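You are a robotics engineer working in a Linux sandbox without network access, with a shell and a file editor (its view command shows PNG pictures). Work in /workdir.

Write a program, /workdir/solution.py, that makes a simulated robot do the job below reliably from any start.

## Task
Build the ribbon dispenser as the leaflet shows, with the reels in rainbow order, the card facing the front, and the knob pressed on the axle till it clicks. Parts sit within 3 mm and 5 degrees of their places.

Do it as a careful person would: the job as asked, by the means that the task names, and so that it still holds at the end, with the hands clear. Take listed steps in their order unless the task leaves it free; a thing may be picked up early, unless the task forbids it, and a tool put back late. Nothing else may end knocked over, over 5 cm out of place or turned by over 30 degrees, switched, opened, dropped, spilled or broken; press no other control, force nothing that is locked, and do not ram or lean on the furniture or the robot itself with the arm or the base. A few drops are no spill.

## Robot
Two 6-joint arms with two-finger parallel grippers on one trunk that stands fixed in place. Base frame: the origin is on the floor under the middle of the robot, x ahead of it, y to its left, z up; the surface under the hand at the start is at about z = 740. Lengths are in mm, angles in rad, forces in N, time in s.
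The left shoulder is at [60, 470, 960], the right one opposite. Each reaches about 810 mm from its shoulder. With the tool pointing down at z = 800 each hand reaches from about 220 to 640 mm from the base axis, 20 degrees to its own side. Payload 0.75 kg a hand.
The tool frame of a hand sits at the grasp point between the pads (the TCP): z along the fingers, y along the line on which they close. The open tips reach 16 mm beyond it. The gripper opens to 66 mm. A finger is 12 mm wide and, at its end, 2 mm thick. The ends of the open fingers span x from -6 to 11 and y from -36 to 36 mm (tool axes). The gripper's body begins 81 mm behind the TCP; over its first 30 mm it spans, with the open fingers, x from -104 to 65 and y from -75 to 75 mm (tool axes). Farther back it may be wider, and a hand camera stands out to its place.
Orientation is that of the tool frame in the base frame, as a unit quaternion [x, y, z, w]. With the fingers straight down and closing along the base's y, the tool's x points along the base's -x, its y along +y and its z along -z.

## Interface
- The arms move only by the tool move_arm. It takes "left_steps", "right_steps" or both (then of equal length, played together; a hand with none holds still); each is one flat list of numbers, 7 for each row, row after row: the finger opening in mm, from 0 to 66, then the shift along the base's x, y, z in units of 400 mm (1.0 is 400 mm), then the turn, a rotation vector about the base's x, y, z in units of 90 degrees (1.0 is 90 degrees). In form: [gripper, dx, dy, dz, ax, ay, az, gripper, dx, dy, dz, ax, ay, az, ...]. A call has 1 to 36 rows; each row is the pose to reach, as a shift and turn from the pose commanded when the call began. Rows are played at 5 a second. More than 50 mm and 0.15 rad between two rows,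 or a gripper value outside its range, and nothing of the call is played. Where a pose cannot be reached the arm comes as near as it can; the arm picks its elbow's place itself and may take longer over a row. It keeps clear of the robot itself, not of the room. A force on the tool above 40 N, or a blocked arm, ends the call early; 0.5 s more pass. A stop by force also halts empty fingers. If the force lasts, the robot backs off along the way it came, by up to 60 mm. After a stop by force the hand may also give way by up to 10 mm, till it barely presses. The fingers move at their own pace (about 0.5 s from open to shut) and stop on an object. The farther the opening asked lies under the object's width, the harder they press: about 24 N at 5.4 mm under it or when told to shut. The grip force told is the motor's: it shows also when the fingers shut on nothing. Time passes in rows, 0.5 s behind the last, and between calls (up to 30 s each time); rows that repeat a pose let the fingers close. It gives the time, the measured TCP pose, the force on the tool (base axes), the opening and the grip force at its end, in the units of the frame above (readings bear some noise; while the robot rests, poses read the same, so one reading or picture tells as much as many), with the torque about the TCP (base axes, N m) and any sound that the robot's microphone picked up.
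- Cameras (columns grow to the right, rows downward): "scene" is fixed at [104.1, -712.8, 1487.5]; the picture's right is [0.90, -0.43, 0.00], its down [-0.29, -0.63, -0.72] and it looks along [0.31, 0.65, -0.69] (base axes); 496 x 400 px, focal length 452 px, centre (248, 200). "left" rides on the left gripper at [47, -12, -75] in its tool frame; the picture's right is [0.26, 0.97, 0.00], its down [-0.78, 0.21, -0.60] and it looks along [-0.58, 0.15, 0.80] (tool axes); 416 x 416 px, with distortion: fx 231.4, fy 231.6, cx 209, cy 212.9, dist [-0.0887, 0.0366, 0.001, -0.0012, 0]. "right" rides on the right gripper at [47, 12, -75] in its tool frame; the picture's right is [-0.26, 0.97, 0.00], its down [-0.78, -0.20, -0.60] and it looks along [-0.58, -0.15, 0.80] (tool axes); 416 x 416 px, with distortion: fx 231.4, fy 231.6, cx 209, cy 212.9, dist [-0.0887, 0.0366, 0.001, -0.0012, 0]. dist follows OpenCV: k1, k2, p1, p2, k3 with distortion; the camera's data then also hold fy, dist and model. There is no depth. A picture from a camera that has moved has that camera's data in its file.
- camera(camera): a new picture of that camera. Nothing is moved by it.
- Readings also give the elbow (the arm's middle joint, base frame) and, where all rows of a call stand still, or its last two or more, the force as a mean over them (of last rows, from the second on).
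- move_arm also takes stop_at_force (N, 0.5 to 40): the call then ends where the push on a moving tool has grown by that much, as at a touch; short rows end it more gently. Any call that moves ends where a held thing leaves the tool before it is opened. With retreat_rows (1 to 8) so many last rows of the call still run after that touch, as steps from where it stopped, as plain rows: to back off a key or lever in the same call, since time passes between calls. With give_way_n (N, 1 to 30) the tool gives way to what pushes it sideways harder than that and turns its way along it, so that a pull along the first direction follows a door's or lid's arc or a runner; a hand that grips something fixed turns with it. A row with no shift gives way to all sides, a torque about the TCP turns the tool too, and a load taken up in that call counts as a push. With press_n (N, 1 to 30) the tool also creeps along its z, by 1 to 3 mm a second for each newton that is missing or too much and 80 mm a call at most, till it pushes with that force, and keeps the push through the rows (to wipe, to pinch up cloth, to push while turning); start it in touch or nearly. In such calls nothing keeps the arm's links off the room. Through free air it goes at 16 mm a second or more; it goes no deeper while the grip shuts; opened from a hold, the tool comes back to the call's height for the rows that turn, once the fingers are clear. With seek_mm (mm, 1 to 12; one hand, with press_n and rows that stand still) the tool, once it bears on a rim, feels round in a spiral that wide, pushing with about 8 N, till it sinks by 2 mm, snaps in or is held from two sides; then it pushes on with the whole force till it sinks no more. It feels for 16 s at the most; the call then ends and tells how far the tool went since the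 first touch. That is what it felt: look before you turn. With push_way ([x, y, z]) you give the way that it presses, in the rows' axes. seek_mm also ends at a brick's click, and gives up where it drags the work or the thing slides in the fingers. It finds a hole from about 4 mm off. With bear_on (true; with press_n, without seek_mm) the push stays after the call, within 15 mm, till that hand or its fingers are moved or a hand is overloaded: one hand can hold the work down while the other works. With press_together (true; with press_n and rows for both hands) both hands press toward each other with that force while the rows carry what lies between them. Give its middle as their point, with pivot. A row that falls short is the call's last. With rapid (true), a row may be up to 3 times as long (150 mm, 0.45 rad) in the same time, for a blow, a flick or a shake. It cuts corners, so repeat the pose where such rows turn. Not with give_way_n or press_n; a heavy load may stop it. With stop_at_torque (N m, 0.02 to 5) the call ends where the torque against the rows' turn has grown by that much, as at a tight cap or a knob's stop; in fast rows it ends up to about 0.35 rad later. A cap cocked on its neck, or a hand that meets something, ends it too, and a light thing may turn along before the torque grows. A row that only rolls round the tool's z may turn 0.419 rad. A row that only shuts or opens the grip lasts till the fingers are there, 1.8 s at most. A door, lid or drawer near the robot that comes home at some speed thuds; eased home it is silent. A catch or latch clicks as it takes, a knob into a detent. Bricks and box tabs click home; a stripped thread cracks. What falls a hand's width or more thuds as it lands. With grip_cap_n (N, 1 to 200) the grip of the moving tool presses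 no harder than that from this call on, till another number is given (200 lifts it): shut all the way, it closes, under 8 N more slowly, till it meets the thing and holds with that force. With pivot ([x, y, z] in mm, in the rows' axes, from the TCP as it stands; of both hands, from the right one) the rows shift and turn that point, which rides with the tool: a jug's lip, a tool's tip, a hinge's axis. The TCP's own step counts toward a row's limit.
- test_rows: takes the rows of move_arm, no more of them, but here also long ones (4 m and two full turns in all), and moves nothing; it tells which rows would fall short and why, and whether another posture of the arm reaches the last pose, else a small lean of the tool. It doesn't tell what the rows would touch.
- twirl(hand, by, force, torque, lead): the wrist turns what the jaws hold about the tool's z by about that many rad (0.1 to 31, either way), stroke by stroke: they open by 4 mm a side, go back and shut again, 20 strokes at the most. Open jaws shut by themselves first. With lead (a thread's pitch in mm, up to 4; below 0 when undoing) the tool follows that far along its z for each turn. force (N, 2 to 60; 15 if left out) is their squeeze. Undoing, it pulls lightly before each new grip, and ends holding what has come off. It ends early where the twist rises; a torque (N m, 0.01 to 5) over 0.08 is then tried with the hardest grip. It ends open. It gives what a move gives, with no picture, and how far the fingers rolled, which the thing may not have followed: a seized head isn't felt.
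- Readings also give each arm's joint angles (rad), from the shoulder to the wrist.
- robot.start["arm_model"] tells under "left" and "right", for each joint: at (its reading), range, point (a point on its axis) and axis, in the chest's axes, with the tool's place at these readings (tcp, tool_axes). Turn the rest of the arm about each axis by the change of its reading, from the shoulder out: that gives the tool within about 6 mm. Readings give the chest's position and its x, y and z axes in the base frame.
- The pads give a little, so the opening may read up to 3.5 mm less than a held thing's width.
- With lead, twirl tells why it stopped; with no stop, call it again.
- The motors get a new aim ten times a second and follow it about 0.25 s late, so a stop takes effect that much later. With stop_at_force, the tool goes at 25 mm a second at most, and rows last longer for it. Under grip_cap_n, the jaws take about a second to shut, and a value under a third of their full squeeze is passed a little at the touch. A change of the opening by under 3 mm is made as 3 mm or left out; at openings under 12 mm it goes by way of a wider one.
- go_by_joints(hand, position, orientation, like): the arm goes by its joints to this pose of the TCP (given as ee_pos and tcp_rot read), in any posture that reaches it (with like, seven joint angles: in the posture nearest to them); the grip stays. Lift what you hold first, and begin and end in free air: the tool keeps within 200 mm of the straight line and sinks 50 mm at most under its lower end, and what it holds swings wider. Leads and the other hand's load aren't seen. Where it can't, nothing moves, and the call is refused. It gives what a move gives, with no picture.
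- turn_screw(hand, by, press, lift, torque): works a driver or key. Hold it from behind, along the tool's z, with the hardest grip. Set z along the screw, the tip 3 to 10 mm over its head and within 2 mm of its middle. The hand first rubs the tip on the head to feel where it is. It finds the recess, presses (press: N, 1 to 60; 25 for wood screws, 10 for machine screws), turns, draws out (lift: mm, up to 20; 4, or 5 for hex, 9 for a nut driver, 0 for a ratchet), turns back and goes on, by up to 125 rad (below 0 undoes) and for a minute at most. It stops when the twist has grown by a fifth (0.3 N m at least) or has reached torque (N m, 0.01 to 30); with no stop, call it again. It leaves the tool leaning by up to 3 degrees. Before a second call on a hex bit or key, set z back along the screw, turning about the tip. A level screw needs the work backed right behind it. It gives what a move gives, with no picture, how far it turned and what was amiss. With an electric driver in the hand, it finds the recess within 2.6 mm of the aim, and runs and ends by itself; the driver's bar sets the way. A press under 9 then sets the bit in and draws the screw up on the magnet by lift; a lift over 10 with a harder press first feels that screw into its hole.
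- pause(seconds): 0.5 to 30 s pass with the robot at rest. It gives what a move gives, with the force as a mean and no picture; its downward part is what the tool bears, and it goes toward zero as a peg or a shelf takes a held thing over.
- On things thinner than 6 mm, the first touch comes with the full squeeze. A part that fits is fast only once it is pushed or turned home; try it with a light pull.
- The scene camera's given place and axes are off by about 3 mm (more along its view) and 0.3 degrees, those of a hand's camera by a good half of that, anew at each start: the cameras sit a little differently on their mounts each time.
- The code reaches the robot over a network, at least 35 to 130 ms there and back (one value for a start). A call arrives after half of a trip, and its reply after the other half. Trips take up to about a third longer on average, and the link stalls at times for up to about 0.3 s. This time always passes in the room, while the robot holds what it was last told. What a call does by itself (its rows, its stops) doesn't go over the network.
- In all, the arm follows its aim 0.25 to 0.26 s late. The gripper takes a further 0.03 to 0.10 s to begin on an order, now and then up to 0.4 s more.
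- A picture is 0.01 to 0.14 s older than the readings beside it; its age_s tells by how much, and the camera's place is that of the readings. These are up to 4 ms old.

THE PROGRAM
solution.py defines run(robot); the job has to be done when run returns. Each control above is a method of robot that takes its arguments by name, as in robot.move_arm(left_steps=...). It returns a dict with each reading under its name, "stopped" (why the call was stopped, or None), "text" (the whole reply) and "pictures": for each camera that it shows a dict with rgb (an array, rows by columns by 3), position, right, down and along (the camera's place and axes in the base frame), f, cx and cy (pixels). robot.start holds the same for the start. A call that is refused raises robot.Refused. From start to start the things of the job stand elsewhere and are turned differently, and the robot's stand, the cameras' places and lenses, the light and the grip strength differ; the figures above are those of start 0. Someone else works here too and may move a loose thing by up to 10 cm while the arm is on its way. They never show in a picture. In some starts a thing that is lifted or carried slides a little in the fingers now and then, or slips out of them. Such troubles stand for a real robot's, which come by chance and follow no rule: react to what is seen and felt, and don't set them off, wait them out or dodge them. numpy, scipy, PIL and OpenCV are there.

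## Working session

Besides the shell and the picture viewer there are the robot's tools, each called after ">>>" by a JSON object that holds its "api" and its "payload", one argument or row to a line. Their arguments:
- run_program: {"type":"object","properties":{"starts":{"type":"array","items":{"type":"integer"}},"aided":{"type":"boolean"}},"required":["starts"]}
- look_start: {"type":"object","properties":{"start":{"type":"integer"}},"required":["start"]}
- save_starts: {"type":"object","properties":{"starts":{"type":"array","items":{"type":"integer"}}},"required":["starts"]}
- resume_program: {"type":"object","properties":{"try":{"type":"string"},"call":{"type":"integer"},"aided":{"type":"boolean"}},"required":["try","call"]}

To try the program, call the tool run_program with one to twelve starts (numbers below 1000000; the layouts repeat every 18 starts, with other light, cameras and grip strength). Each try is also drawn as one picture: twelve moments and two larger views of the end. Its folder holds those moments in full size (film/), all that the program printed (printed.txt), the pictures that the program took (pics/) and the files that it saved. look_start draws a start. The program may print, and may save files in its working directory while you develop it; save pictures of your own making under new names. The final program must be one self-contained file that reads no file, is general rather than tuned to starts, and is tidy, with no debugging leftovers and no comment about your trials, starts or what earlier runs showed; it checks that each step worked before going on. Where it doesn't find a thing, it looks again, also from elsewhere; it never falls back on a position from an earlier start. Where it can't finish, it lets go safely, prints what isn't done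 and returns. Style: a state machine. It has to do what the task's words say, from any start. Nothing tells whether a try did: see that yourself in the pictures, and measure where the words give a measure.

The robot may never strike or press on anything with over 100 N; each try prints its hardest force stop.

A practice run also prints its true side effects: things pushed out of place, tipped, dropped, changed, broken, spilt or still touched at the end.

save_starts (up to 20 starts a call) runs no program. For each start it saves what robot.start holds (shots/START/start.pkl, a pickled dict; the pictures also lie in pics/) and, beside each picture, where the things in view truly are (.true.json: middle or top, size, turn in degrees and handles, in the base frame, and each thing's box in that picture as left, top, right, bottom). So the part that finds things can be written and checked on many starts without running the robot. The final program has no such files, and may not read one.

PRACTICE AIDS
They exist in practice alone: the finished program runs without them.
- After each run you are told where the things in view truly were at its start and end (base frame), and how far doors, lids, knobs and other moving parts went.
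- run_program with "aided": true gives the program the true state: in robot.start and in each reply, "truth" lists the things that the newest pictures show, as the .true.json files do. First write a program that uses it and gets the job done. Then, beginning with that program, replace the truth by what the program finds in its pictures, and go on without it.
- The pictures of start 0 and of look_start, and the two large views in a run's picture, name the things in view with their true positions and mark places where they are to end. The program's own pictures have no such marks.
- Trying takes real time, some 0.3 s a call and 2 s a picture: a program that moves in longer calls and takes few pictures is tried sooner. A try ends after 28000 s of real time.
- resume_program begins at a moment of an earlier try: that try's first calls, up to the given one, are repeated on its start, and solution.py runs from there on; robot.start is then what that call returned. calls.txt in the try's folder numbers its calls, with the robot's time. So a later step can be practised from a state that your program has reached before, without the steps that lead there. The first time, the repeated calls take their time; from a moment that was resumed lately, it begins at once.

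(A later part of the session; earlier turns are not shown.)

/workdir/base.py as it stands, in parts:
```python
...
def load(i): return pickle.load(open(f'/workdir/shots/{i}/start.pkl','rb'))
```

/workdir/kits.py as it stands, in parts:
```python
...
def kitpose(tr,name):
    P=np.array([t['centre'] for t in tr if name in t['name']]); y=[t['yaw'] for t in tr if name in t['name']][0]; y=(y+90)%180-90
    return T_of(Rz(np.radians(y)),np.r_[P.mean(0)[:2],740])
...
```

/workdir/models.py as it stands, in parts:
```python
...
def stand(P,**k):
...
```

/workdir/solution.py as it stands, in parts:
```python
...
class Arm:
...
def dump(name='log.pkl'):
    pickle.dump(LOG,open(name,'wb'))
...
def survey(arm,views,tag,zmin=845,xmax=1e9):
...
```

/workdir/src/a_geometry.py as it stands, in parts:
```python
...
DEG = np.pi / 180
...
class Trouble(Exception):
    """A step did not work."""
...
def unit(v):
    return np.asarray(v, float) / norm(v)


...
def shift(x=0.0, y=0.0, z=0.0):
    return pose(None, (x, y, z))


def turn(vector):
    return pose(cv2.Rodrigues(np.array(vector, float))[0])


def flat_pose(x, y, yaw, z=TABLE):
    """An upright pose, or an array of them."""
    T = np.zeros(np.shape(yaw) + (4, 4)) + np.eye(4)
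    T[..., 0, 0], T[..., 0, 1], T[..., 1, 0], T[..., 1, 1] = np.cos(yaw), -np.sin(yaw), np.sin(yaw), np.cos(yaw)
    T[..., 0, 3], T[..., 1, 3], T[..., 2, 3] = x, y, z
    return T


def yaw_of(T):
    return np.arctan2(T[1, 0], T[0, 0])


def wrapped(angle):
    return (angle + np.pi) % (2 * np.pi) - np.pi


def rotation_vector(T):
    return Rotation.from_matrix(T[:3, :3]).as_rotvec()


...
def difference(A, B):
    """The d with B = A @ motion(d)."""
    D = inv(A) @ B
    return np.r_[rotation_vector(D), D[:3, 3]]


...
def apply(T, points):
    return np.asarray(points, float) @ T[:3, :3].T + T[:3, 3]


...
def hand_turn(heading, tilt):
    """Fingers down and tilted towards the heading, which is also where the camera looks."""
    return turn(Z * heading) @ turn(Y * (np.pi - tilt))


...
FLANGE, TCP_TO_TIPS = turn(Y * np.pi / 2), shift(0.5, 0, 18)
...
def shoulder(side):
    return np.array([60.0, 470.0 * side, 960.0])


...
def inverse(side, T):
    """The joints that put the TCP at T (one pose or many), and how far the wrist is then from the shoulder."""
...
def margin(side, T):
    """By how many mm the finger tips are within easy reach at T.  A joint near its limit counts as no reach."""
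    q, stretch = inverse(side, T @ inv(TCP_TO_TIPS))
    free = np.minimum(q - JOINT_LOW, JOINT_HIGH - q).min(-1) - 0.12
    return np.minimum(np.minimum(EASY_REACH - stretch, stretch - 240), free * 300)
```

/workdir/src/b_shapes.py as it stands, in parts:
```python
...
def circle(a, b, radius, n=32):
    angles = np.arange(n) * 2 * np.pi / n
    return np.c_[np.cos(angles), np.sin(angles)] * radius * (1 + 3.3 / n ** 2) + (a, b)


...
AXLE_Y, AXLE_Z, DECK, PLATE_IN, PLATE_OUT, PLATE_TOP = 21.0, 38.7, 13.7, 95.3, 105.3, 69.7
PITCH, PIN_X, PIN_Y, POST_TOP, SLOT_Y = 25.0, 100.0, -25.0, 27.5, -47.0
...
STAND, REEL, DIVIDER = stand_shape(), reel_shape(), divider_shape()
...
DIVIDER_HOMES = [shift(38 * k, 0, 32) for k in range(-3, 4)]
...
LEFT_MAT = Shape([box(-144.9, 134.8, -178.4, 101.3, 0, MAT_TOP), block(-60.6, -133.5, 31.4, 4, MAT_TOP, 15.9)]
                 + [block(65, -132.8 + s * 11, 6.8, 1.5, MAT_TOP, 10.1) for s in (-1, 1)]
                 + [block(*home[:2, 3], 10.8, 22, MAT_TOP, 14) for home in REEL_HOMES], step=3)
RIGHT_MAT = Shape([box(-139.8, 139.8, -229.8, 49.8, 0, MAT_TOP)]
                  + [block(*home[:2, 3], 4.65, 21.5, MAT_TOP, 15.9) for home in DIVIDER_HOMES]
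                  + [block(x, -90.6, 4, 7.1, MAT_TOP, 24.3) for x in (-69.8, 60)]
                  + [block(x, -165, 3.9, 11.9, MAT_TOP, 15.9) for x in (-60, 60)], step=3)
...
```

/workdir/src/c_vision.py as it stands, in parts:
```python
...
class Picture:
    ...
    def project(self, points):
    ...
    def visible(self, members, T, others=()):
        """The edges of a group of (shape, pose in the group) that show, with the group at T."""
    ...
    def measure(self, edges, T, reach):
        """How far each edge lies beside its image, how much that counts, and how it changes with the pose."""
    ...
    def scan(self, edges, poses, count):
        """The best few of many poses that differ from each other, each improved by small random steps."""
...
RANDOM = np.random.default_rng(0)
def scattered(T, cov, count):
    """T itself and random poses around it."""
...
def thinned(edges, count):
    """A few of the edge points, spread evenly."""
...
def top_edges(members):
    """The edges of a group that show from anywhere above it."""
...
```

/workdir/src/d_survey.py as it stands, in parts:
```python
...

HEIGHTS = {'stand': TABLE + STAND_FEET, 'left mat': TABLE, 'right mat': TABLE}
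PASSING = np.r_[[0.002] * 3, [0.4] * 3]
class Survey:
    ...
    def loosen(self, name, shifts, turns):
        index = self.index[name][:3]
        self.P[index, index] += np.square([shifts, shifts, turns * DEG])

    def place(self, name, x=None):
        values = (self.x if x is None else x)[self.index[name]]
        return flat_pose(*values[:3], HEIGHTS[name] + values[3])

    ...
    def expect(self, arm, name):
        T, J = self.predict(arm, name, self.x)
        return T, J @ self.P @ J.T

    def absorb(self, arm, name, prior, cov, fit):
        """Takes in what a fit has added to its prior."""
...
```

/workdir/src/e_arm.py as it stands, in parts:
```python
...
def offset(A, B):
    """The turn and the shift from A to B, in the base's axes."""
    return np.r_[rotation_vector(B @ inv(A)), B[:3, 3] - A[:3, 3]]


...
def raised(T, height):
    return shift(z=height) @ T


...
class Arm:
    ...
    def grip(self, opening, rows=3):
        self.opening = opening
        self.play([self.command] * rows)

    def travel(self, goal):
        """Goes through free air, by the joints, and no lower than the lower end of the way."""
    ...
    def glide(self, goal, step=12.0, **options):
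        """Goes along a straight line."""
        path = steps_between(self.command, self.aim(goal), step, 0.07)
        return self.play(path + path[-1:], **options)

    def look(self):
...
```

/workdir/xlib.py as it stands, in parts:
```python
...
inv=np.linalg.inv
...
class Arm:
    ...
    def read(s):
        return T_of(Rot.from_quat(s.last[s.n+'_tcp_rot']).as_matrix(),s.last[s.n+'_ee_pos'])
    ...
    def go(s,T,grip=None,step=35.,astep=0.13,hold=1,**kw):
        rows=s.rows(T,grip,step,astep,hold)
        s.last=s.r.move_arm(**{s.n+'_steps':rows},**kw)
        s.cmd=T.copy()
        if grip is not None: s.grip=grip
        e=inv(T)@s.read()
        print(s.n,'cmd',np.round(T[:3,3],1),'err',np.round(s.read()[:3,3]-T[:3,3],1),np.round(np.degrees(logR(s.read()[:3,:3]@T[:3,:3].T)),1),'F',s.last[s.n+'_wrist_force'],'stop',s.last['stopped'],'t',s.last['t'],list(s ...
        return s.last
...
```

```bash
cd /workdir && cat > src/f_plan.py <<'EOF'
# ---------------------------------------------------------------- where hands can reach

def hold_at(position, heading, tilt, back=0.0):
    """The hand's pose in a thing's frame, with its tips so far back from a position.  Angles are in degrees."""
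    return shift(*position) @ hand_turn(heading * DEG, tilt * DEG) @ shift(z=-back)


def best_margin(side, stands, choices, lift):
    """For each pose of the stand, the margin of the best of some choices.  A choice is a list of hand poses in it."""
    return np.max([np.min([margin(side, raised(stands @ T, up)) for T in choice for up in (0, lift)], 0)
                   for choice in choices], 0)


def clearance(A, a, B, b):
    """How far apart the outlines of two shapes lie on the table."""
    gaps = []
    for T, inner, outer in ((inv(A) @ B, b, a), (inv(B) @ A, a, b)):
        corners = T[..., :2, :3] @ inner.corners.T + T[..., :2, 3:]
        gaps.append(np.maximum(corners.min(-1) - outer.high[:2], outer.low[:2] - corners.max(-1)).max(-1))
    return np.maximum(*gaps)


class Floor:
    """The free part of the table between the mats, where the stand may go."""

    def __init__(self, left_mat, right_mat):
        self.mats = (left_mat, LEFT_MAT), (right_mat, RIGHT_MAT)
        self.front = min(apply(T, shape.corners)[:, 0].min() for T, shape in self.mats)
        self.back = left_mat[0, 3] + 140

    def room(self, stands):
        xs = stands[..., 0, :3] @ STAND.corners.T + stands[..., 0, 3:]
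        return np.min([xs.min(-1) - self.front, self.back - xs.max(-1)]
                      + [clearance(stands, STAND, T, shape) - 12 for T, shape in self.mats], 0)

    def sample(self, count):
        sides = [T[1, 3] for T, _ in self.mats]
        states = RANDOM.uniform([self.front + 55, sides[1] + 200, -np.pi], [self.front + 230, sides[0] - 200, np.pi], (count, 3))
        return states[self.room(flat_pose(*states.T, HEIGHTS['stand'])) > 0]


PLATE_HOLDS = [hold_at((end * 100.3, AXLE_Y, 36), 90 + 90 * end, tilt) for end in (-1, 1) for tilt in (-15, 0, 15, 30)]


def plan_drag(floor, stand, phases):
    """The arm's side, its hold and the way for a drag towards a pose that suits as many of the phases as can be."""
    states = floor.sample(9000)
    stands = flat_pose(*states.T, HEIGHTS['stand'])
    margins = np.minimum.accumulate([phase(stands) for phase in phases])
    worth = 150 * (margins > 6).sum(0) + 3 * np.where(margins > 6, np.minimum(margins, 25), np.inf).min(0).clip(max=25)
    goals = np.flatnonzero(margins[0] > 6)
    if not len(goals):
        raise Trouble('the stand has no place where the hands reach it')
    goals = goals[np.argsort(-worth[goals])[:400]]

    def ways(origins, ends):
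        d = ends - origins
        d[..., 2] = wrapped(d[..., 2])
        return d

    lever = np.array([1, 1, 150])
    cost = (norm(ways(states[:, None], states[goals]) * lever, axis=2) - worth[goals]).min(1)
    cost += np.where(margins[0] > 6, np.minimum(0, -worth - cost - 100), 100)
    here = np.array([stand[0, 3], stand[1, 3], yaw_of(stand)])
    d = ways(here, states)
    cost += 0.15 * norm(d * lever, axis=1)
    paths = flat_pose(*(here + d * np.linspace(0, 1, 13)[:, None, None]).transpose(2, 0, 1), HEIGHTS['stand'])
    free = floor.room(paths).min(0) >= min(0, floor.room(stand)) - 1
    paths, cost, d = paths[:, free], cost[free], d[free]
    best = None
    for side in (1, -1):
        for hold in PLATE_HOLDS:
            if min(margin(side, raised(stand @ hold, up)) for up in (0, 60)) > 0:
                ease = np.minimum(margin(side, paths @ hold).min(0), margin(side, raised(paths[-1] @ hold, 60)))
                rolls = inverse(side, paths @ hold @ inv(TCP_TO_TIPS))[0]
                ease[np.abs(np.diff(rolls, axis=0)).max((0, 2)) > 1] = -1
                total = np.where(ease > 0, cost - np.minimum(ease, 25), np.inf)
                if np.isfinite(total.min()) and (best is None or total.min() < best[0]):
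                    best = total.min(), side, hold, here, d[total.argmin()]
    if best is None:
        raise Trouble('no hand can take hold of the stand')
    return best[1:]
EOF
cat > t19.py <<'EOF'
import pickle,time,json,sys
exec(''.join(open('src/'+f).read() for f in ('a_geometry.py','b_shapes.py','c_vision.py','d_survey.py','e_arm.py','f_plan.py')))
from kits import kitpose
np.set_printoptions(suppress=True,linewidth=200,precision=0)
def phases(KL,KR):
    def reels(S): return np.min([best_margin(1,S,[[hold_at((x,AXLE_Y,AXLE_Z),h,t,17)] for h in (-90,90) for t in (-20,-10,0,10,20,30)],70) for x in (-87.5,87.5)],0)
    tilts=[t for t in range(-20,46,5) if min(margin(-1,raised(KR@H@hold_at((0,0,33),90,t),up)) for H in DIVIDER_HOMES for up in (0,85))>0]
    if not tilts: tilts=[45]
    def divs(S): return np.min([best_margin(-1,S,[[hold_at((x,AXLE_Y,AXLE_Z+33),h,t)] for h in (-90,90) for t in tilts],85) for x in (-75,75)],0)
    def fin(S):
        a=best_margin(-1,S,[[hold_at((x,AXLE_Y,AXLE_Z-4),180,t) for x in (115,350)] for t in (20,30,40)],20)
        k=best_margin(1,S,[[hold_at((x,AXLE_Y,AXLE_Z-4),0,t) for x in (-115,-150)] for t in (20,30,40)],20)
        b=best_margin(-1,S,[[hold_at((0,PIN_Y,30),180,t)] for t in (0,15,30)],60)
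        c=best_margin(1,S,[[hold_at((0,SLOT_Y,33),0,t)] for t in (0,15,30)],60)
        return np.min([a,k,b,c],0)
    return [reels,divs,fin],tilts
if __name__=='__main__':
  for i in range(18):
    tr=json.load(open(f'shots/{i}/pics/000_scene.true.json'))['things']; KL=kitpose(tr,'reel')@turn(-Z*np.pi/2); KR=kitpose(tr,'divider')@turn(-Z*np.pi/2); st=[t for t in tr if 'stand' in t['name']][0]
    S=flat_pose(*st['centre'][:2],st['yaw']*DEG,741.5); F=Floor(KL,KR); P,tilts=phases(KL,KR); out=[]; t=time.time()
    print(i,np.r_[S[:2,3],yaw_of(S)/DEG],'room',round(F.room(S)),'tilts',tilts[0],tilts[-1],end=': ')
    for k in range(3):
        n=0
        while P[k](S)<0 and n<6:
            try: side,hold,here,d=plan_drag(F,S,P[k:])
            except Trouble as e: print(e,end=' '); break
            S=flat_pose(*(here+d),741.5); n+=1; print('LR'[side<0],np.r_[S[:2,3],yaw_of(S)/DEG],end=' ')
        print('|%d|'%P[k](S),end=' ')
    print(round(time.time()-t,1))
EOF
OMP_NUM_THREADS=1 python3 t19.py
```

```text
0 [409. -47. 149.] room 2 tilts -10 20: L [403.   7. 179.] |11| |6| R [ 446.   -9. -109.] |27| 1.1
1 [ 499.  -89. -166.] room 41 tilts -5 25: R [ 432. -102.   74.] R [455. -84.  34.] |26| R [ 448. -109.   -2.] |27| R [474. -92. -79.] |4| 0.9
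2 [ 435. -125.  -22.] room 26 tilts -20 20: R [ 413. -125.   31.] |18| |11| R [412. -96. -70.] |32| 0.6
3 [ 503.  -91. -154.] room 14 tilts 0 25: R [435. -78.  93.] R [477. -85.  37.] |16| R [ 451. -108.   -2.] |26| L [493. -83. -56.] L [442. -80. -73.] |31| 0.7
4 [ 540. -135.  -82.] room 18 tilts -5 25: the stand has no place where the hands reach it |-226| |6| R [ 413. -115.  -91.] |17| 0.3
5 [514.  79.   3.] room 50 tilts 15 25: L [497.  88.  10.] |29| L [458.  18. -38.] |6| L [440.  33. -74.] |34| 1.2
6 [444. -39. -62.] room 10 tilts -10 20: L [401. -27.  -5.] |7| |7| L [406. -49. -67.] |29| 0.7
7 [412. -81. 105.] room 21 tilts -20 20: R [ 350. -103.   44.] |28| |30| R [388. -79. -67.] |34| 1.0
8 [ 437. -110.   54.] room 25 tilts -20 20: R [ 407. -127.   29.] |18| |18| R [ 400. -103.  -66.] |29| 0.6
9 [484. -16.  57.] room 7 tilts -10 20: |30| R [403. -54. -63.] |41| |22| 0.3
10 [ 546.   30. -159.] room 40 tilts 20 30: R [ 523.   46. -138.] |31| R [508. -54. 165.] |15| R [503.   5. -97.] |35| 1.0
11 [409.  12. 161.] room 29 tilts -20 20: L [376.  35. 168.] |26| |27| R [ 439.  -18. -108.] |28| 1.0
12 [478.  65.  34.] room 13 tilts 25 30: |64| L [458.  63. 150.] |20| L [ 446.   92. -109.] |3| 0.6
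13 [ 385. -105.   38.] room 26 tilts -20 15: |32| |13| R [ 352. -115.  -56.] |28| 0.4
14 [ 425. -132.   55.] room 26 tilts -20 20: R [415. -92.  15.] |7| |9| R [ 409. -116.  -72.] |18| 0.6
15 [512. -54. -11.] room 14 tilts 25 30: R [508. -22.  37.] |34| R [503. -64. -16.] L [510. -39. -43.] |27| L [544. -30. -58.] L [509. -28. -94.] |21| 0.7
16 [444.  34. -56.] room 14 tilts 5 25: L [387.  41. -95.] |25| L [418.  11. -40.] |31| L [431.  33. -72.] |37| 0.8
17 [ 493. -130.  162.] room 11 tilts 0 25: R [487. -84.  92.] R [ 477. -118.   42.] R [468. -80.  35.] |22| R [ 460. -132.   -3.] |31| R [ 482. -102.  -70.] L [427. -98. -77.] |26| 1.2
```

```bash
cd /workdir && df -h . | tail -1; ls runs/008_start17/pics | head -8; head -8 runs/008_start17/calls.txt; du -sh runs/008_start17
cat > src/g_scene.py <<'EOF'
# ---------------------------------------------------------------- what stands where

PLACES = {'stand': STAND, 'left mat': LEFT_MAT, 'right mat': RIGHT_MAT}
REGIONS = {'stand': ([320, -220, -np.pi], [620, 170, np.pi]),
           'left mat': ([380, 100, -105 * DEG], [630, 430, -75 * DEG]),
           'right mat': ([420, -500, -105 * DEG], [670, -170, -75 * DEG])}
GOOD = 0.68


class Part:
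    """A part.  It lies at a pose in its holder, which is a place or an arm."""

    def __init__(self, name, shape, holder, at, seat=None):
        self.name, self.shape, self.holder, self.at, self.seat = name, shape, holder, at, seat


class Scene:
    """Keeps track of the places and the parts, from the pictures."""

    def __init__(self, rig):
        self.rig, self.survey, self.found = rig, rig.survey, set()
        self.reels = [Part('reel', REEL, 'left mat', home) for home in REEL_HOMES]
        self.dividers = [Part(f'divider {k + 1}', DIVIDER, 'right mat', home, shift(PITCH * (k - 3), AXLE_Y, AXLE_Z))
                         for k, home in enumerate(DIVIDER_HOMES)]
        self.axle = Part('axle', AXLE, 'right mat', AXLE_HOME, shift(PLATE_OUT, AXLE_Y, AXLE_Z))
        self.knob = Part('knob', KNOB, 'left mat', KNOB_HOME, shift(-PLATE_OUT, AXLE_Y, AXLE_Z))
        self.bar = Part('guide bar', BAR, 'right mat', BAR_HOME, shift(0, PIN_Y, POST_TOP))
        self.card = Part('card', CARD, 'left mat', CARD_HOME, shift(0, SLOT_Y, DECK))
        self.parts = self.reels + self.dividers + [self.axle, self.knob, self.bar, self.card]

    def frame(self, holder):
        return holder.hand if isinstance(holder, Arm) else self.survey.place(holder)

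    def pose(self, part):
        return self.frame(part.holder) @ part.at

    def hand_over(self, part, holder):
        part.holder, part.at = holder, inv(self.frame(holder)) @ self.pose(part)

    def obstacles(self, arm, parts=(), place=None):
        """All but some parts and a place, as the arm's camera has them."""
        things = [(PLACES[name], self.survey.place(name)) for name in self.found if name != place]
        things += [(p.shape, self.pose(p)) for p in self.parts
                   if p not in parts and (p.holder in self.found or isinstance(p.holder, Arm))]
        to_camera = inv(arm.camera)
        return [(shape, to_camera @ T) for shape, T in things]

    def group(self, name):
        """A place with the parts that help to find it."""
        parts = [p for p in self.parts if p.holder == name != 'stand']
        return parts, [(PLACES[name], np.eye(4))] + [(p.shape, p.at) for p in parts]

    def locate(self, arm, picture, name):
        """Finds a place near where it is expected.  True if it is there."""
        parts, members = self.group(name)
        others = self.obstacles(arm, parts, name)
        prior, cov = self.survey.expect(arm, name)
        fit = match(picture, members, others, prior, cov, 40)
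        if fit.score > GOOD:
            self.survey.absorb(arm, name, prior, cov, fit)
        return fit.score > GOOD

    def search(self, arm, picture, name):
        """Finds a place anywhere in its region.  True if it is in the picture."""
        self.found.discard(name)
        parts, members = self.group(name)
        others, camera = self.obstacles(arm, parts, name), arm.camera
        low, high = REGIONS[name]
        places = flat_pose(*RANDOM.uniform(low, high, (70000 if name == 'stand' else 25000, 3)).T, HEIGHTS[name])
        fits = []
        for start in picture.scan(thinned(top_edges(members), 140), inv(camera) @ places, 6):
            self.survey.put(name, camera @ start, 25, 10)
            prior, cov = self.survey.expect(arm, name)
            fit = picture.fit(lambda T: picture.visible(members, T, others), prior, cov, start, (7, 5, 3, 2, 2))
            fits.append((fit.score * (fit.count > 100), start, prior, cov, fit))
        score, start, prior, cov, fit = max(fits, key=lambda entry: entry[0])
        if score > GOOD:
            self.survey.put(name, camera @ start, 25, 10)
            self.survey.absorb(arm, name, prior, cov, fit)
            self.found.add(name)
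        return score > GOOD

    def inspect(self, arm, picture, part, cov):
        """Finds a part near where it is expected, and notes its pose.  True if it is there."""
        camera = arm.camera
        fit = match(picture, [(part.shape, np.eye(4))], self.obstacles(arm, [part]), inv(camera) @ self.pose(part), cov, 12)
        if fit.score > GOOD:
            part.at = inv(self.frame(part.holder)) @ camera @ fit.pose
        return fit.score > GOOD


def match(picture, members, others, prior, cov, least):
    """Fits a group to a picture, starting from several poses if need be.  Too few edges give no score."""
    def edges_at(T):
        return picture.visible(members, T, others)

    def scored(start):
        fit = picture.fit(edges_at, prior, cov, start)
        return fit._replace(score=fit.score * (fit.count >= least))

    best = scored(prior)
    edges = edges_at(prior)
    if best.score < 0.8 and len(edges.points) >= least:
        starts = picture.scan(thinned(edges, 120), scattered(prior, cov * 1.5, 4000), 3)
        best = max([best] + [scored(start) for start in starts], key=lambda fit: fit.score)
    return best
EOF
cat > dev.py <<'EOF'


# ================================================================ DEV ONLY
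import os, sys, time, pickle, types, traceback
np.set_printoptions(suppress=True, linewidth=220, precision=1)
_mod = types.ModuleType('sol'); sys.modules['sol'] = _mod
for _k, _v in list(globals().items()):
    if isinstance(_v, type) and _v.__module__ == __name__ or _k in ('Edges', 'Fit'):
        _v.__module__ = 'sol'; setattr(_mod, _k, _v)
_SHAPES = {k: v for k, v in globals().items() if isinstance(v, Shape)}
class DEV:
    calls = 0; log = None; rec = []; n = 0; t = 0; truth = {}; overlay = True
def log(*a):
    if DEV.log is None: DEV.log = open('log.txt', 'w')
    print('[%d]' % DEV.calls, *a, file=DEV.log, flush=True)
def show(T):
    return '%s r%s' % (np.round(T[:3, 3], 1), np.round(rotation_vector(T) / DEG, 1))
def showd(d):
    return '%s r%s' % (np.round(d[3:], 1), np.round(d[:3] / DEG, 1))
class Spy:
    def __init__(s, robot):
        s.r = robot; s.start = robot.start; s.Refused = robot.Refused
    def __getattr__(s, name):
        def call(**k):
            DEV.calls += 1
            r = getattr(s.r, name)(**k)
            q = dict(r); q['pictures'] = {c: {a: b for a, b in p.items() if a != 'rgb'} for c, p in r.get('pictures', {}).items()}
            DEV.rec.append((DEV.calls, name, k, q)); DEV.t = r.get('t', DEV.t)
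            for th in r.get('truth') or []: DEV.truth.setdefault(th['name'], {})[0] = th
            extra = [l for l in r['text'].split('\n') if not l.startswith(('t:', 'left_', 'right_', 'chest', 'left joints', 'right joints'))]
            if name != 'camera' and (extra or r['stopped']): log('REPLY', name, r['stopped'], '|', ' / '.join(extra)[:600])
            return r
        return call
class _P(pickle.Pickler):
    def persistent_id(s, o):
        if isinstance(o, Spy): return 'robot'
        if isinstance(o, Shape): return [k for k, v in _SHAPES.items() if v is o][0]
class _U(pickle.Unpickler):
    def persistent_load(s, k): return DEV.robot if k == 'robot' else _SHAPES[k]
def checkpoint(job, tag):
    os.makedirs('ck', exist_ok=True)
    with open('ck/%d.pkl' % DEV.calls, 'wb') as f: _P(f).dump(job)
    log('=====', tag, 't=%.0f' % DEV.t, 'real %.0f' % (time.time() - DEV.t0))
def overlay(picture, members, others, T, tag):
    if not DEV.overlay: return
    os.makedirs('ov', exist_ok=True); S = 2
    im = cv2.resize((255 * (picture.image / 255) ** 0.7).astype(np.uint8), None, fx=S, fy=S, interpolation=cv2.INTER_CUBIC)
    e = picture.visible(members, T, others)
    if len(e.points):
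        off, st, w, J = picture.measure(e, T, 2)
        for p, ok in zip(picture.project(apply(T, e.points)), (np.abs(off) < 1) & (st > 1)):
            cv2.circle(im, tuple(int(v) for v in np.rint(((p + .5) * S - .5) * 8)), 8, (0, 255, 0) if ok else (255, 0, 0), -1, 16, 3)
    DEV.n += 1
    cv2.imwrite('ov/%04d_%d_%s.jpg' % (DEV.calls, DEV.n, tag.replace(' ', '')), im[::-1, ::-1, ::-1], [1, 88])
_match = match
def match(picture, members, others, prior, cov, least):
    t = time.time(); fit = _match(picture, members, others, prior, cov, least)
    tag = [k for k, v in _SHAPES.items() if v is members[0][0]][0]
    log('  fit', tag, 'score %.2f n %d' % (fit.score, fit.count), 'moved', showd(difference(prior, fit.pose)), 'sd', showd(np.sqrt(np.diag(fit.cov))), '%.2fs' % (time.time() - t))
    overlay(picture, members, others, fit.pose, tag)
    return fit
_search = Scene.search
def _s(self, arm, picture, name):
    t = time.time(); ok = _search(self, arm, picture, name); T = self.survey.place(name)
    log('  search', arm.name, name, ok, np.r_[T[:3, 3], yaw_of(T) / DEG], '%.2fs' % (time.time() - t))
    parts, members = self.group(name)
    overlay(picture, members, self.obstacles(arm, parts, name), inv(arm.camera) @ T, 'search' + name)
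    return ok
Scene.search = _s
_glide = Arm.glide
def _g(self, goal, *a, **k):
    h = self.hand; r = _glide(self, goal, *a, **k); rep = self.rig.reply
    log('  glide', self.name, 'by', offset(h, goal)[3:], 'err', showd(offset(goal, self.hand)), 'lead', offset(self.reading, self.command)[3:], 'F', np.array(rep[self.name + '_wrist_force']), 'w', self.width)
    return r
Arm.glide = _g
_travel = Arm.travel
def _t(self, goal, *a, **k):
    r = _travel(self, goal, *a, **k)
    log('  travel', self.name, goal[:3, 3], 'margin %d' % margin(self.side, goal), 'err', showd(offset(goal, self.hand)))
    return r
Arm.travel = _t
_grip = Arm.grip
def _gr(self, opening, *a, **k):
    h = self.hand; r = _grip(self, opening, *a, **k)
    log('  grip', self.name, opening, '->', self.width, self.rig.reply[self.name + '_finger_force'], 'hand moved', showd(offset(h, self.hand)))
    return r
Arm.grip = _gr
_enter = Job.enter
def _e(self, state):
    self.dev_state = state.__name__; checkpoint(self, state.__name__ + ' ' + (self.todo[0].name if getattr(self, 'todo', None) else ''))
    if STOP and STOP(self, state.__name__): log('STOP'); return None
    return _enter(self, state)
Job.enter = _e
def run(robot):
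    DEV.t0 = time.time(); DEV.robot = robot = Spy(robot)
    try:
        if RESUME:
            DEV.calls = int(os.path.basename(RESUME)[:-4])
            job = _U(open(RESUME, 'rb')).load(); state = getattr(job, FIRST or job.dev_state)
        else:
            job = Job(robot); state = job.look_around
        DEV.job = job
        job.run(state)
        if AFTER: AFTER(job)
    except Exception:
        traceback.print_exc(file=sys.stdout); log(traceback.format_exc())
    finally:
        pickle.dump(DEV.rec, open('rec.pkl', 'wb'))
        print('calls', DEV.calls, 'sim %.0f s, real %.0f s' % (DEV.t, time.time() - DEV.t0))
RESUME = FIRST = STOP = AFTER = None
EOF
cat > build.py <<'EOF'
import sys,glob
"python3 build.py [final | dev [extra.py] [KEY=VALUE ...]]"
src='\n\n'.join(open(f).read() for f in sorted(glob.glob('/workdir/src/*.py')))
if sys.argv[1]!='final':
    src+=open('/workdir/dev.py').read()
    for a in sys.argv[2:]:
        src+='\n'+(open(a).read() if a.endswith('.py') else a)+'\n'
compile(src,'solution.py','exec')
open('/workdir/solution.py','w').write(src); print(len(src.split('\n')),'lines')
EOF
```

```text
/dev/vda        252G  2.7G   79G   4% /
000_left.json
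000_left.png
000_right.json
000_right.png
000_scene.json
000_scene.png
008_left.json
008_left.png
1 3.2 s move_arm
2 5.6 s move_arm
3 6.4 s move_arm
4 10.8 s move_arm
5 12.2 s move_arm
6 12.3 s camera
7 13.3 s move_arm
8 15.0 s move_arm
70M	runs/008_start17
```

```bash
cd /workdir && cat > src/h_job.py <<'EOF'
# ---------------------------------------------------------------- the job

def viewpoint(arm, target, distance, heading, tilt):
    """The hand's pose that has the target in the half of the picture that the fingers leave free."""
    T = hand_turn(heading * DEG, tilt * DEG)
    return shift(*(target - apply(T @ arm.mount, unit([0, -0.45, 1]) * distance))) @ T


class Job:
    def __init__(self, robot):
        self.rig = Rig(robot)
        self.scene, self.survey = Scene(self.rig), self.rig.survey
        self.left, self.right = self.rig.arms

    def run(self, state):
        while state:
            state = self.enter(state)

    def enter(self, state):
        return state()

    # ------------------------------------------------------------ looking

    def park(self, arm):
        arm.travel(shift(260, 400 * arm.side, 990) @ hand_turn(0, 0))

    def overviews(self, arm):
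        for x, y, distance, heading, tilt in ((470, 170, 470, -15, 22), (480, 300, 430, 0, 22), (450, 30, 400, -35, 25),
                                              (540, 230, 380, -5, 30), (440, -60, 380, -45, 30)):
            target = np.array([x + 30 * (arm.side < 0), y * arm.side - 60 * (arm.side < 0), TABLE])
            arm.travel(viewpoint(arm, target, distance, heading * arm.side, tilt))
            yield arm.look()

    def viewpoints(self, arm, target, distance):
        """Poses from which the arm can look at a target, the easiest first."""
        away = target - shoulder(arm.side)
        outward = np.arctan2(away[1], away[0]) / DEG
        views = [(abs(aside) / 3 + abs(tilt - 20), viewpoint(arm, target, distance, outward + aside, tilt))
                 for aside in range(-75, 76, 15) for tilt in range(0, 51, 10)]
        limit = self.survey.place('left mat')[0, 3] + 110
        return [T for _, T in sorted(views, key=lambda view: view[0])
                if margin(arm.side, T) > 10 and T[2, 3] > 860 and T[0, 3] < limit]

    def look_around(self):
        for arm in self.rig.arms:
            self.park(arm)
        for arm in self.rig.arms:
            mat = arm.name + ' mat'
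            for picture in self.overviews(arm):
                for name in (mat, 'stand'):
                    if name not in self.scene.found:
                        self.scene.search(arm, picture, name)
                if mat in self.scene.found:
                    break
            else:
                raise Trouble(f'the {mat} was not found')
            self.park(arm)
        return self.calibrate

    def calibrate(self):
        for arm in self.rig.arms:
            for name, distance in ((arm.name + ' mat', 280), ('stand', 260)):
                middle = apply(self.survey.place(name), PLACES[name].middle)
                views = self.viewpoints(arm, middle, distance)
                chosen = views[:1]
                while 0 < len(chosen) < 3:
                    chosen.append(max(views, key=lambda T: min(norm(offset(T, other)[:3]) for other in chosen)))
                for T in chosen:
                    arm.travel(T)
                    picture = arm.look()
                    if not self.scene.locate(arm, picture, name):
                        self.scene.search(arm, picture, name)
            self.park(arm)
        return self.drag_test

    def descend(self, arm, goal, heights):
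        for height in heights:
            arm.glide(raised(goal, height))

    def drag_test(self):
        exec(open('/workdir/t19.py').read().split('if __name__')[0].split('precision=0)')[1], globals())
        KL, KR = self.survey.place('left mat'), self.survey.place('right mat')
        P, tilts = phases(KL, KR)
        side, hold, here, d = plan_drag(Floor(KL, KR), self.survey.place('stand'), P[2:])
        log('drag', side, show(hold), here, d)
        arm = self.left if side > 0 else self.right
        arm.travel(raised(self.survey.place('stand') @ hold, 100))
        for height in (60, 45):
            self.scene.locate(arm, arm.look(), 'stand')
            arm.glide(raised(self.survey.place('stand') @ hold, height))
        self.scene.locate(arm, arm.look(), 'stand')
        self.descend(arm, self.survey.place('stand') @ hold, (38, 30, 20, 10, 4, 0))
        self.scene.locate(arm, arm.look(), 'stand')
        arm.grip(0, 5)
        self.survey.loosen('stand', 2, 2)
        self.scene.locate(arm, arm.look(), 'stand')
        stand = self.survey.place('stand')
        hold = inv(stand) @ arm.hand
        now = np.array([stand[0, 3], stand[1, 3], yaw_of(stand)])
        d = here + d - now
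        d[2] = wrapped(d[2])
        n = int(norm(d * [1, 1, 150]) / 30) + 1
        for share in np.linspace(0, 1, n + 1):
            arm.glide(flat_pose(*(now + d * share), HEIGHTS['stand'] + 4) @ hold)
        arm.glide(flat_pose(*(now + d), HEIGHTS['stand']) @ hold)
        self.survey.put('stand', arm.hand @ inv(hold), 4, 3)
        self.scene.locate(arm, arm.look(), 'stand')
        arm.grip(WIDE)
        self.survey.loosen('stand', 2, 2)
        self.scene.locate(arm, arm.look(), 'stand')
        self.descend(arm, self.survey.place('stand') @ hold, (10, 25, 45, 100))
        self.scene.locate(arm, arm.look(), 'stand')
        print(self.survey.place('stand')[:3, 3], yaw_of(self.survey.place('stand')) / DEG)
        self.park(arm)
EOF
python3 build.py dev
```

```text
1125 lines
```

>>> {"api": "run_program", "payload": {
  "starts": [0]
}}

```text
start 0: the program ran to its end; ended at 131 s after 70 calls; force stops 0; side effects: none; picture: runs/009_start0/film.png
truly, at the start (base frame, mm): ribbon stand middle [409.0, -47.0, 776.0], turned 149.0 degrees; ribbon reel middle [515.0, 331.0, 772.0], turned 179.0 degrees; ribbon reel middle [419.0, 272.0, 772.0], turned 179.0 degrees; ribbon reel middle [514.0, 211.0, 772.0], turned 179.0 degrees; ribbon reel middle [420.0, 392.0, 772.0], turned 179.0 degrees; ribbon reel middle [419.0, 212.0, 772.0], turned 179.0 degrees; ribbon reel middle [514.0, 271.0, 772.0], turned 179.0 degrees; ribbon reel middle [420.0, 332.0, 772.0], turned 179.0 degrees; ribbon reel middle [515.0, 391.0, 772.0], turned 179.0 degrees; plywood divider middle [525.0, -212.0, 782.0], turned 2.0 degrees; plywood divider middle [526.0, -250.0, 782.0], turned 2.0 degrees; plywood divider middle [528.0, -288.0, 782.0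], turned 2.0 degrees; plywood divider middle [529.0, -326.0, 782.0], turned 2.0 degrees; plywood divider middle [530.0, -364.0, 782.0], turned 2.0 degrees; plywood divider middle [532.0, -402.0, 782.0], turned 2.0 degrees; plywood divider middle [533.0, -440.0, 782.0], turned 2.0 degrees
truly, at the end (base frame, mm): ribbon stand middle [432.0, -33.0, 776.0], turned -105.0 degrees; ribbon reel middle [515.0, 331.0, 772.0], turned 179.0 degrees; ribbon reel middle [419.0, 272.0, 772.0], turned 179.0 degrees; ribbon reel middle [514.0, 211.0, 772.0], turned 179.0 degrees; ribbon reel middle [420.0, 392.0, 772.0], turned 179.0 degrees; ribbon reel middle [514.0, 271.0, 772.0], turned 179.0 degrees; ribbon reel middle [420.0, 332.0, 772.0], turned 179.0 degrees; ribbon reel middle [515.0, 391.0, 772.0], turned 179.0 degrees; plywood divider middle [525.0, -212.0, 782.0], turned 2.0 degrees; plywood divider middle [526.0, -250.0, 782.0], turned 2.0 degrees; plywood divider middle [528.0, -288.0, 782.0], turned 2.0 degrees; plywood divider middle [529.0, -326.0, 782.0], turned 2.0 degrees; plywood divider middle [530.0, -364.0, 782.0], turned 2.0 degrees; plywood divider middle [532.0, -402.0, 782.0], turned 2.0 degrees; plywood divider middle [533.0, -440.0, 782.0], turned 2.0 degrees; axle rod middle [438.0, -329.0, 763.0], turned -178.0 degrees
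[431.4 -38.9 741.3] -106.23541758489175
calls 70 sim 131 s, real 48 s
```

```bash
cd /workdir && cut -c1-190 runs/009_start0/log.txt
```

```text
[0] ===== look_around  t=0 real 0
[1]   travel left [260. 400. 990.] margin 86 err [-0.4 -0.4  3.8] r[-0.2  0.6 -0. ]
[2]   travel right [ 260. -400.  990.] margin 86 err [-0.6 -0.3  3.4] r[ 0.1  0.6 -0.1]
[3]   travel left [ 288.7  205.2 1059.7] margin 171 err [-2.5  3.6  2.6] r[-0.1  0.4 -0.4]
[4]   search left left mat True [474.6 307.5 740.  -89.7] 1.05s
[4]   search left stand True [421.9 -43.7 741.5 149.7] 1.27s
[5]   travel left [260. 400. 990.] margin 86 err [ 2.1 -1.1  4.4] r[-0.7 -0.1  0.1]
[6]   travel right [ 318.7 -265.2 1059.7] margin 156 err [-3.2 -2.8  2. ] r[0.  0.6 0.1]
[7]   search right right mat True [ 525.2 -318.5  740.   -87.8] 1.14s
[8]   travel right [ 260. -400.  990.] margin 86 err [0.6 1.3 3.9] r[ 0.3  0.1 -0.1]
[8] ===== calibrate  t=18 real 9
[9]   travel left [367.4 335.4 909.1] margin 63 err [-0.8  1.   8. ] r[-1.  -0.2 -0.2]
[10]   fit LEFT_MAT score 0.82 n 840 moved [ 2.  -2.4  0.1] r[-0.1 -0.1  0.2] sd [0.2 0.3 0.5] r[0.2 0.2 0.1] 0.09s
[11]   travel left [432.4 324.4 923.9] margin 148 err [-4.  -0.2  3.2] r[-0.2  1.5 -0. ]
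[12]   fit LEFT_MAT score 0.75 n 852 moved [ 3.2 -2.4 -1.3] r[-0.3 -0.4 -0. ] sd [0.2 0.2 0.4] r[0.2 0.2 0.1] 0.25s
[13]   travel left [431.2 299.2 923.9] margin 140 err [-4.   3.1  3.1] r[ 0.2 -0.4 -0.2]
[14]   fit LEFT_MAT score 0.79 n 748 moved [-3.   0.7 -0.4] r[0.1 0.3 0.1] sd [0.2 0.2 0.4] r[0.2 0.2 0.1] 0.24s
[15]   travel left [385.9   2.6 920.5] margin 65 err [-2.3  5.3 -0.9] r[0.1 1.1 0.3]
[16]   fit STAND score 0.84 n 1232 moved [ 2.4  1.  -0.7] r[ 0.  -0.1  0.1] sd [0.3 0.3 0.6] r[0.2 0.1 0.2] 0.23s
[17]   travel left [299.9 -60.2 870.7] margin 35 err [-0.4  3.6 -0.5] r[ 0.7  0.1 -0.6]
[18]   fit STAND score 0.81 n 1457 moved [ 1.3  0.8 -0.5] r[ 0.1 -0.1 -0.3] sd [0.3 0.3 0.3] r[0.2 0.1 0.1] 0.08s
[19]   travel left [473.1  69.8 870.7] margin 42 err [-2.6  1.1  3. ] r[ 0.3  0.9 -1.2]
[20]   fit STAND score 0.74 n 1286 moved [ 0.2 -0.3  0.1] r[ 0.  -0.2  0.2] sd [0.2 0.4 0.3] r[0.1 0.1 0.2] 0.30s
[21]   travel left [260. 400. 990.] margin 86 err [ 0.6 -1.2  3.9] r[-0.8  0.  -0.5]
[22]   travel right [ 368.6 -346.7  911.7] margin 61 err [-1.  -1.2  7.3] r[ 0.7 -0.2  0.3]
[23]   fit RIGHT_MAT score 0.90 n 1248 moved [ 4.7 -1.2  0.9] r[ 0.5 -0.  -0.3] sd [0.2 0.2 0.6] r[0.2 0.2 0.1] 0.09s
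[24]   travel right [ 429.1 -311.2  926.4] margin 145 err [-3.  -3.4  2.8] r[-0.3 -0.4  0.1]
[25]   fit RIGHT_MAT score 0.83 n 1230 moved [ 0.2 -1.9 -0.8] r[-0.1 -0.1 -0. ] sd [0.2 0.2 0.4] r[0.2 0.2 0.1] 0.09s
[26]   travel right [ 447.7 -442.6  877.8] margin 160 err [-0.5 -1.1  5.3] r[0.3 0.9 0.6]
[27]   fit RIGHT_MAT score 0.81 n 1061 moved [-0.1 -0.  -1.2] r[-0.6 -0.1  0. ] sd [0.4 0.2 0.5] r[0.2 0.2 0.1] 0.09s
[28]   travel right [382.6 -90.4 919. ] margin 133 err [ -3.   -3.9 -13. ] r[-0.9  1.8  0.4]
[29]   fit STAND score 0.86 n 1673 moved [21.4 12.7 -0.3] r[-0.  -0.1 -0.6] sd [0.2 0.2 0.4] r[0.2 0.1 0.1] 0.47s
[30]   travel right [310.4   8.8 869.6] margin 26 err [-0.4 -4.1 -0.7] r[-0.8 -0.2  1. ]
[31]   fit STAND score 0.82 n 801 moved [ 1.2 -0.5 -1.3] r[ 0.  -0.   0.1] sd [0.5 0.2 0.3] r[0.2 0.1 0.1] 0.07s
[32]   travel right [ 492.1 -146.5  869.6] margin 27 err [-3.6 -1.7  2.3] r[-0.8  1.6  0.9]
[33]   fit STAND score 0.89 n 1127 moved [-0.3 -1.7  0.3] r[ 0.  -0.  -0.3] sd [0.3 0.2 0.3] r[0.2 0.1 0.1] 0.09s
[34]   travel right [ 260. -400.  990.] margin 86 err [-0.9 -0.1  3.4] r[0.5 0.5 0.1]
[34] ===== drag_test  t=88 real 31
[34] drag -1 [100.3  21.   36. ] r[178.5  -0.   23.5] [408.7 -53.7   2.6] [20.5 14.9  1.9]
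[35]   travel right [312.5 -18.5 877.3] margin 54 err [-1.5 -6.6  0.7] r[-0.9 -0.6 -0.1]
[36]   fit STAND score 0.83 n 1422 moved [-0.2 -0.1  0.1] r[-0.   0.  -0.1] sd [0.2 0.2 0.4] r[0.2 0.1 0.1] 0.08s
[37]   glide right by [  2.2   6.6 -40.6] err [0.9 4.3 4.1] r[ 0.8 -0.3 -0. ] lead [ 1.3  1.9 -4.9] F [1.3 2.2 2.8] w 65.9
[38]   fit STAND score 0.82 n 1551 moved [-0.   0.2 -0.1] r[-0.  -0.  -0.1] sd [0.2 0.2 0.3] r[0.2 0.1 0.1] 0.08s
[39]   glide right by [ -0.2  -5.  -19.4] err [-0.2  0.1 -0.2] r[-0.1  0.1  0.2] lead [ 2.5  1.2 -4.9] F [0.9 3.  3.2] w 65.9
[40]   fit STAND score 0.80 n 1576 moved [-0.1  0.1 -0.1] r[-0.   0.  -0.1] sd [0.2 0.2 0.3] r[0.2 0.1 0.1] 0.08s
[41]   glide right by [ 1.3 -0.7 -7.1] err [ 0.8 -1.4 -1.2] r[-0.2  0.2  0.3] lead [ 2.5  1.8 -3.9] F [ 0.1 -0.2  3.6] w 65.9
[42]   glide right by [-0.8  1.4 -6.8] err [ 1.9 -0.4  0.3] r[ 0.  -0.1 -0.1] lead [ 0.7  2.2 -4.3] F [1.9 3.9 2.5] w 65.9
[43]   glide right by [ -1.9   0.4 -10.3] err [ 1.1 -0.7  0.7] r[ 0.2  0.1 -0.4] lead [-0.5  3.  -5. ] F [3.  2.7 4.5] w 65.9
[44]   glide right by [ -1.1   0.7 -10.7] err [-0.3 -0.3 -1.2] r[-0.2  0.  -0.1] lead [-0.2  3.2 -3.8] F [0.9 0.8 3.5] w 65.9
[45]   glide right by [ 0.3  0.3 -4.8] err [0.  0.6 0.5] r[ 0.1 -0.   0.3] lead [-0.2  2.7 -4.2] F [2.2 3.3 3.7] w 65.9
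[46]   glide right by [-0.  -0.6 -4.5] err [-0.5  0.3 -0.2] r[ 0.2 -0.2  0.2] lead [ 0.3  2.5 -4.1] F [1.7 2.7 3.5] w 65.9
[47]   fit STAND score 0.85 n 1453 moved [-0.   0.3 -0.5] r[ 0.   0.  -0.1] sd [0.2 0.1 0.2] r[0.1 0.1 0.1] 0.06s
[48]   grip right 0 -> 59.8 24.0 hand moved [ 0.4 -0.7 -1.1] r[0.1 0.1 0.1]
[49]   fit STAND score 0.86 n 1369 moved [-0.   0.5 -0.1] r[-0.   0.  -0.1] sd [0.2 0.1 0.2] r[0.1 0.1 0.1] 0.06s
[50]   glide right by [ 0.  -0.   4.2] err [ 0.7 -0.6 -4.7] r[-0.   0.1  0.1] lead [0.6 2.8 1. ] F [-0.2 -0.8  1.2] w 59.8
[51]   glide right by [ -3.7 -16.5   4.7] err [-2.2  2.4 -4.6] r[-0.1  0.5 -1.6] lead [2.7 0.5 5.7] F [ 7.7 12.8  1.2] w 59.8
[52]   glide right by [  2.7 -20.1   4.6] err [-1.9 -2.2 -4.5] r[-0.4  0.5  0.3] lead [ 4.4  2.6 10.3] F [ 6.3 10.7 -2.9] w 59.8
[53]   glide right by [  6.1 -15.4   4.5] err [-0.  -2.7 -3.9] r[-0.6  0.5  0.3] lead [ 4.2  5.1 14.4] F [ 7.5  9.5 -4.6] w 59.8
[54]   glide right by [  7.7 -14.2   3.9] err [-1.4 -1.3 -2.7] r[-0.3  0.6 -0.1] lead [ 5.3  6.4 17.4] F [ 6.9  8.9 -6.9] w 59.8
[55]   glide right by [ 12.4 -14.3   2.7] err [-2.2 -2.3 -1. ] r[ 0.   0.9 -0. ] lead [ 7.2  8.8 18.5] F [ 2.4  3.6 -6.2] w 59.8
[56]   glide right by [ 16.2 -11.4   1. ] err [-1.   0.7  3.4] r[0.9 0.4 0.2] lead [ 8.   8.4 15.1] F [-1.3 -2.3 -6.1] w 59.8
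[57]   glide right by [ 17.6 -12.   -3.4] err [ 2.4  3.9 11.5] r[ 1.6 -0.6  0.1] lead [5.8 5.  3.1] F [ -8.7 -11.   -1.4] w 59.8
[58]   glide right by [ 16.3 -12.2 -11.5] err [2.5 0.3 3.1] r[ 0.1 -0.2 -0.5] lead [ 3.3  4.8 -0.1] F [ -8.8 -10.4   0.7] w 59.8
[59]   glide right by [17.7 -5.4 -3.1] err [ 0.1 -0.5  0.4] r[0.3 0.2 0.1] lead [ 3.1  5.4 -0.5] F [-5.9 -8.2  0. ] w 59.8
[60]   glide right by [21.  -1.1 -0.4] err [-0.2 -0.4 -0.6] r[0.  0.2 0.1] lead [3.2 5.8 0.1] F [ -9.5 -11.5   1.3] w 59.8
[61]   glide right by [ 0.2  0.4 -3.4] err [ 0.1 -0.7  0.5] r[-0.2  0.3  0.3] lead [ 3.   6.5 -0.3] F [-11.4 -13.6   2.6] w 59.8
[62]   fit STAND score 0.83 n 1347 moved [-1.3  3.  -0.4] r[-0.  -0.1 -0.8] sd [0.2 0.1 0.2] r[0.2 0.1 0.1] 0.07s
[63]   grip right 66.0 -> 65.9 0.0 hand moved [-1.4  1.6 -0.4] r[ 0.  -0.2  0.7]
[64]   fit STAND score 0.85 n 1415 moved [ 0.  -0.3 -0.5] r[-0.  -0.1  0. ] sd [0.2 0.1 0.2] r[0.1 0.1 0.1] 0.08s
[65]   glide right by [-0.7 -1.6  8.8] err [-2.4  0.5 -8.7] r[-0.1  0.3  0.6] lead [3.4 3.7 8. ] F [ 2.8  3.  -1.4] w 65.9
[66]   glide right by [ 2.4 -0.5 23.7] err [ -5.2  -2.7 -12.4] r[-1.2  1.2  0.2] lead [ 8.2  6.1 20.9] F [-1.1 -1.1 -5.8] w 65.9
[67]   glide right by [ 5.2  2.7 32.4] err [0.1 0.8 0.2] r[-0.3  0.2 -0.4] lead [ 7.9  5.3 20.8] F [-1.2 -1.5 -5. ] w 65.9
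[68]   glide right by [-0.1 -0.8 54.8] err [ 2.8  1.8 -0.4] r[ 0.2 -0.  -0. ] lead [ 5.1  3.5 21.1] F [-1.3 -1.7 -4.8] w 65.9
[69]   fit STAND score 0.80 n 1445 moved [-0.1 -0.1 -0.1] r[-0. -0. -0.] sd [0.2 0.2 0.4] r[0.1 0.1 0.1] 0.09s
[70]   travel right [ 260. -400.  990.] margin 86 err [ 0.4 -0.3  3.3] r[0.4 0.4 0.5]
```

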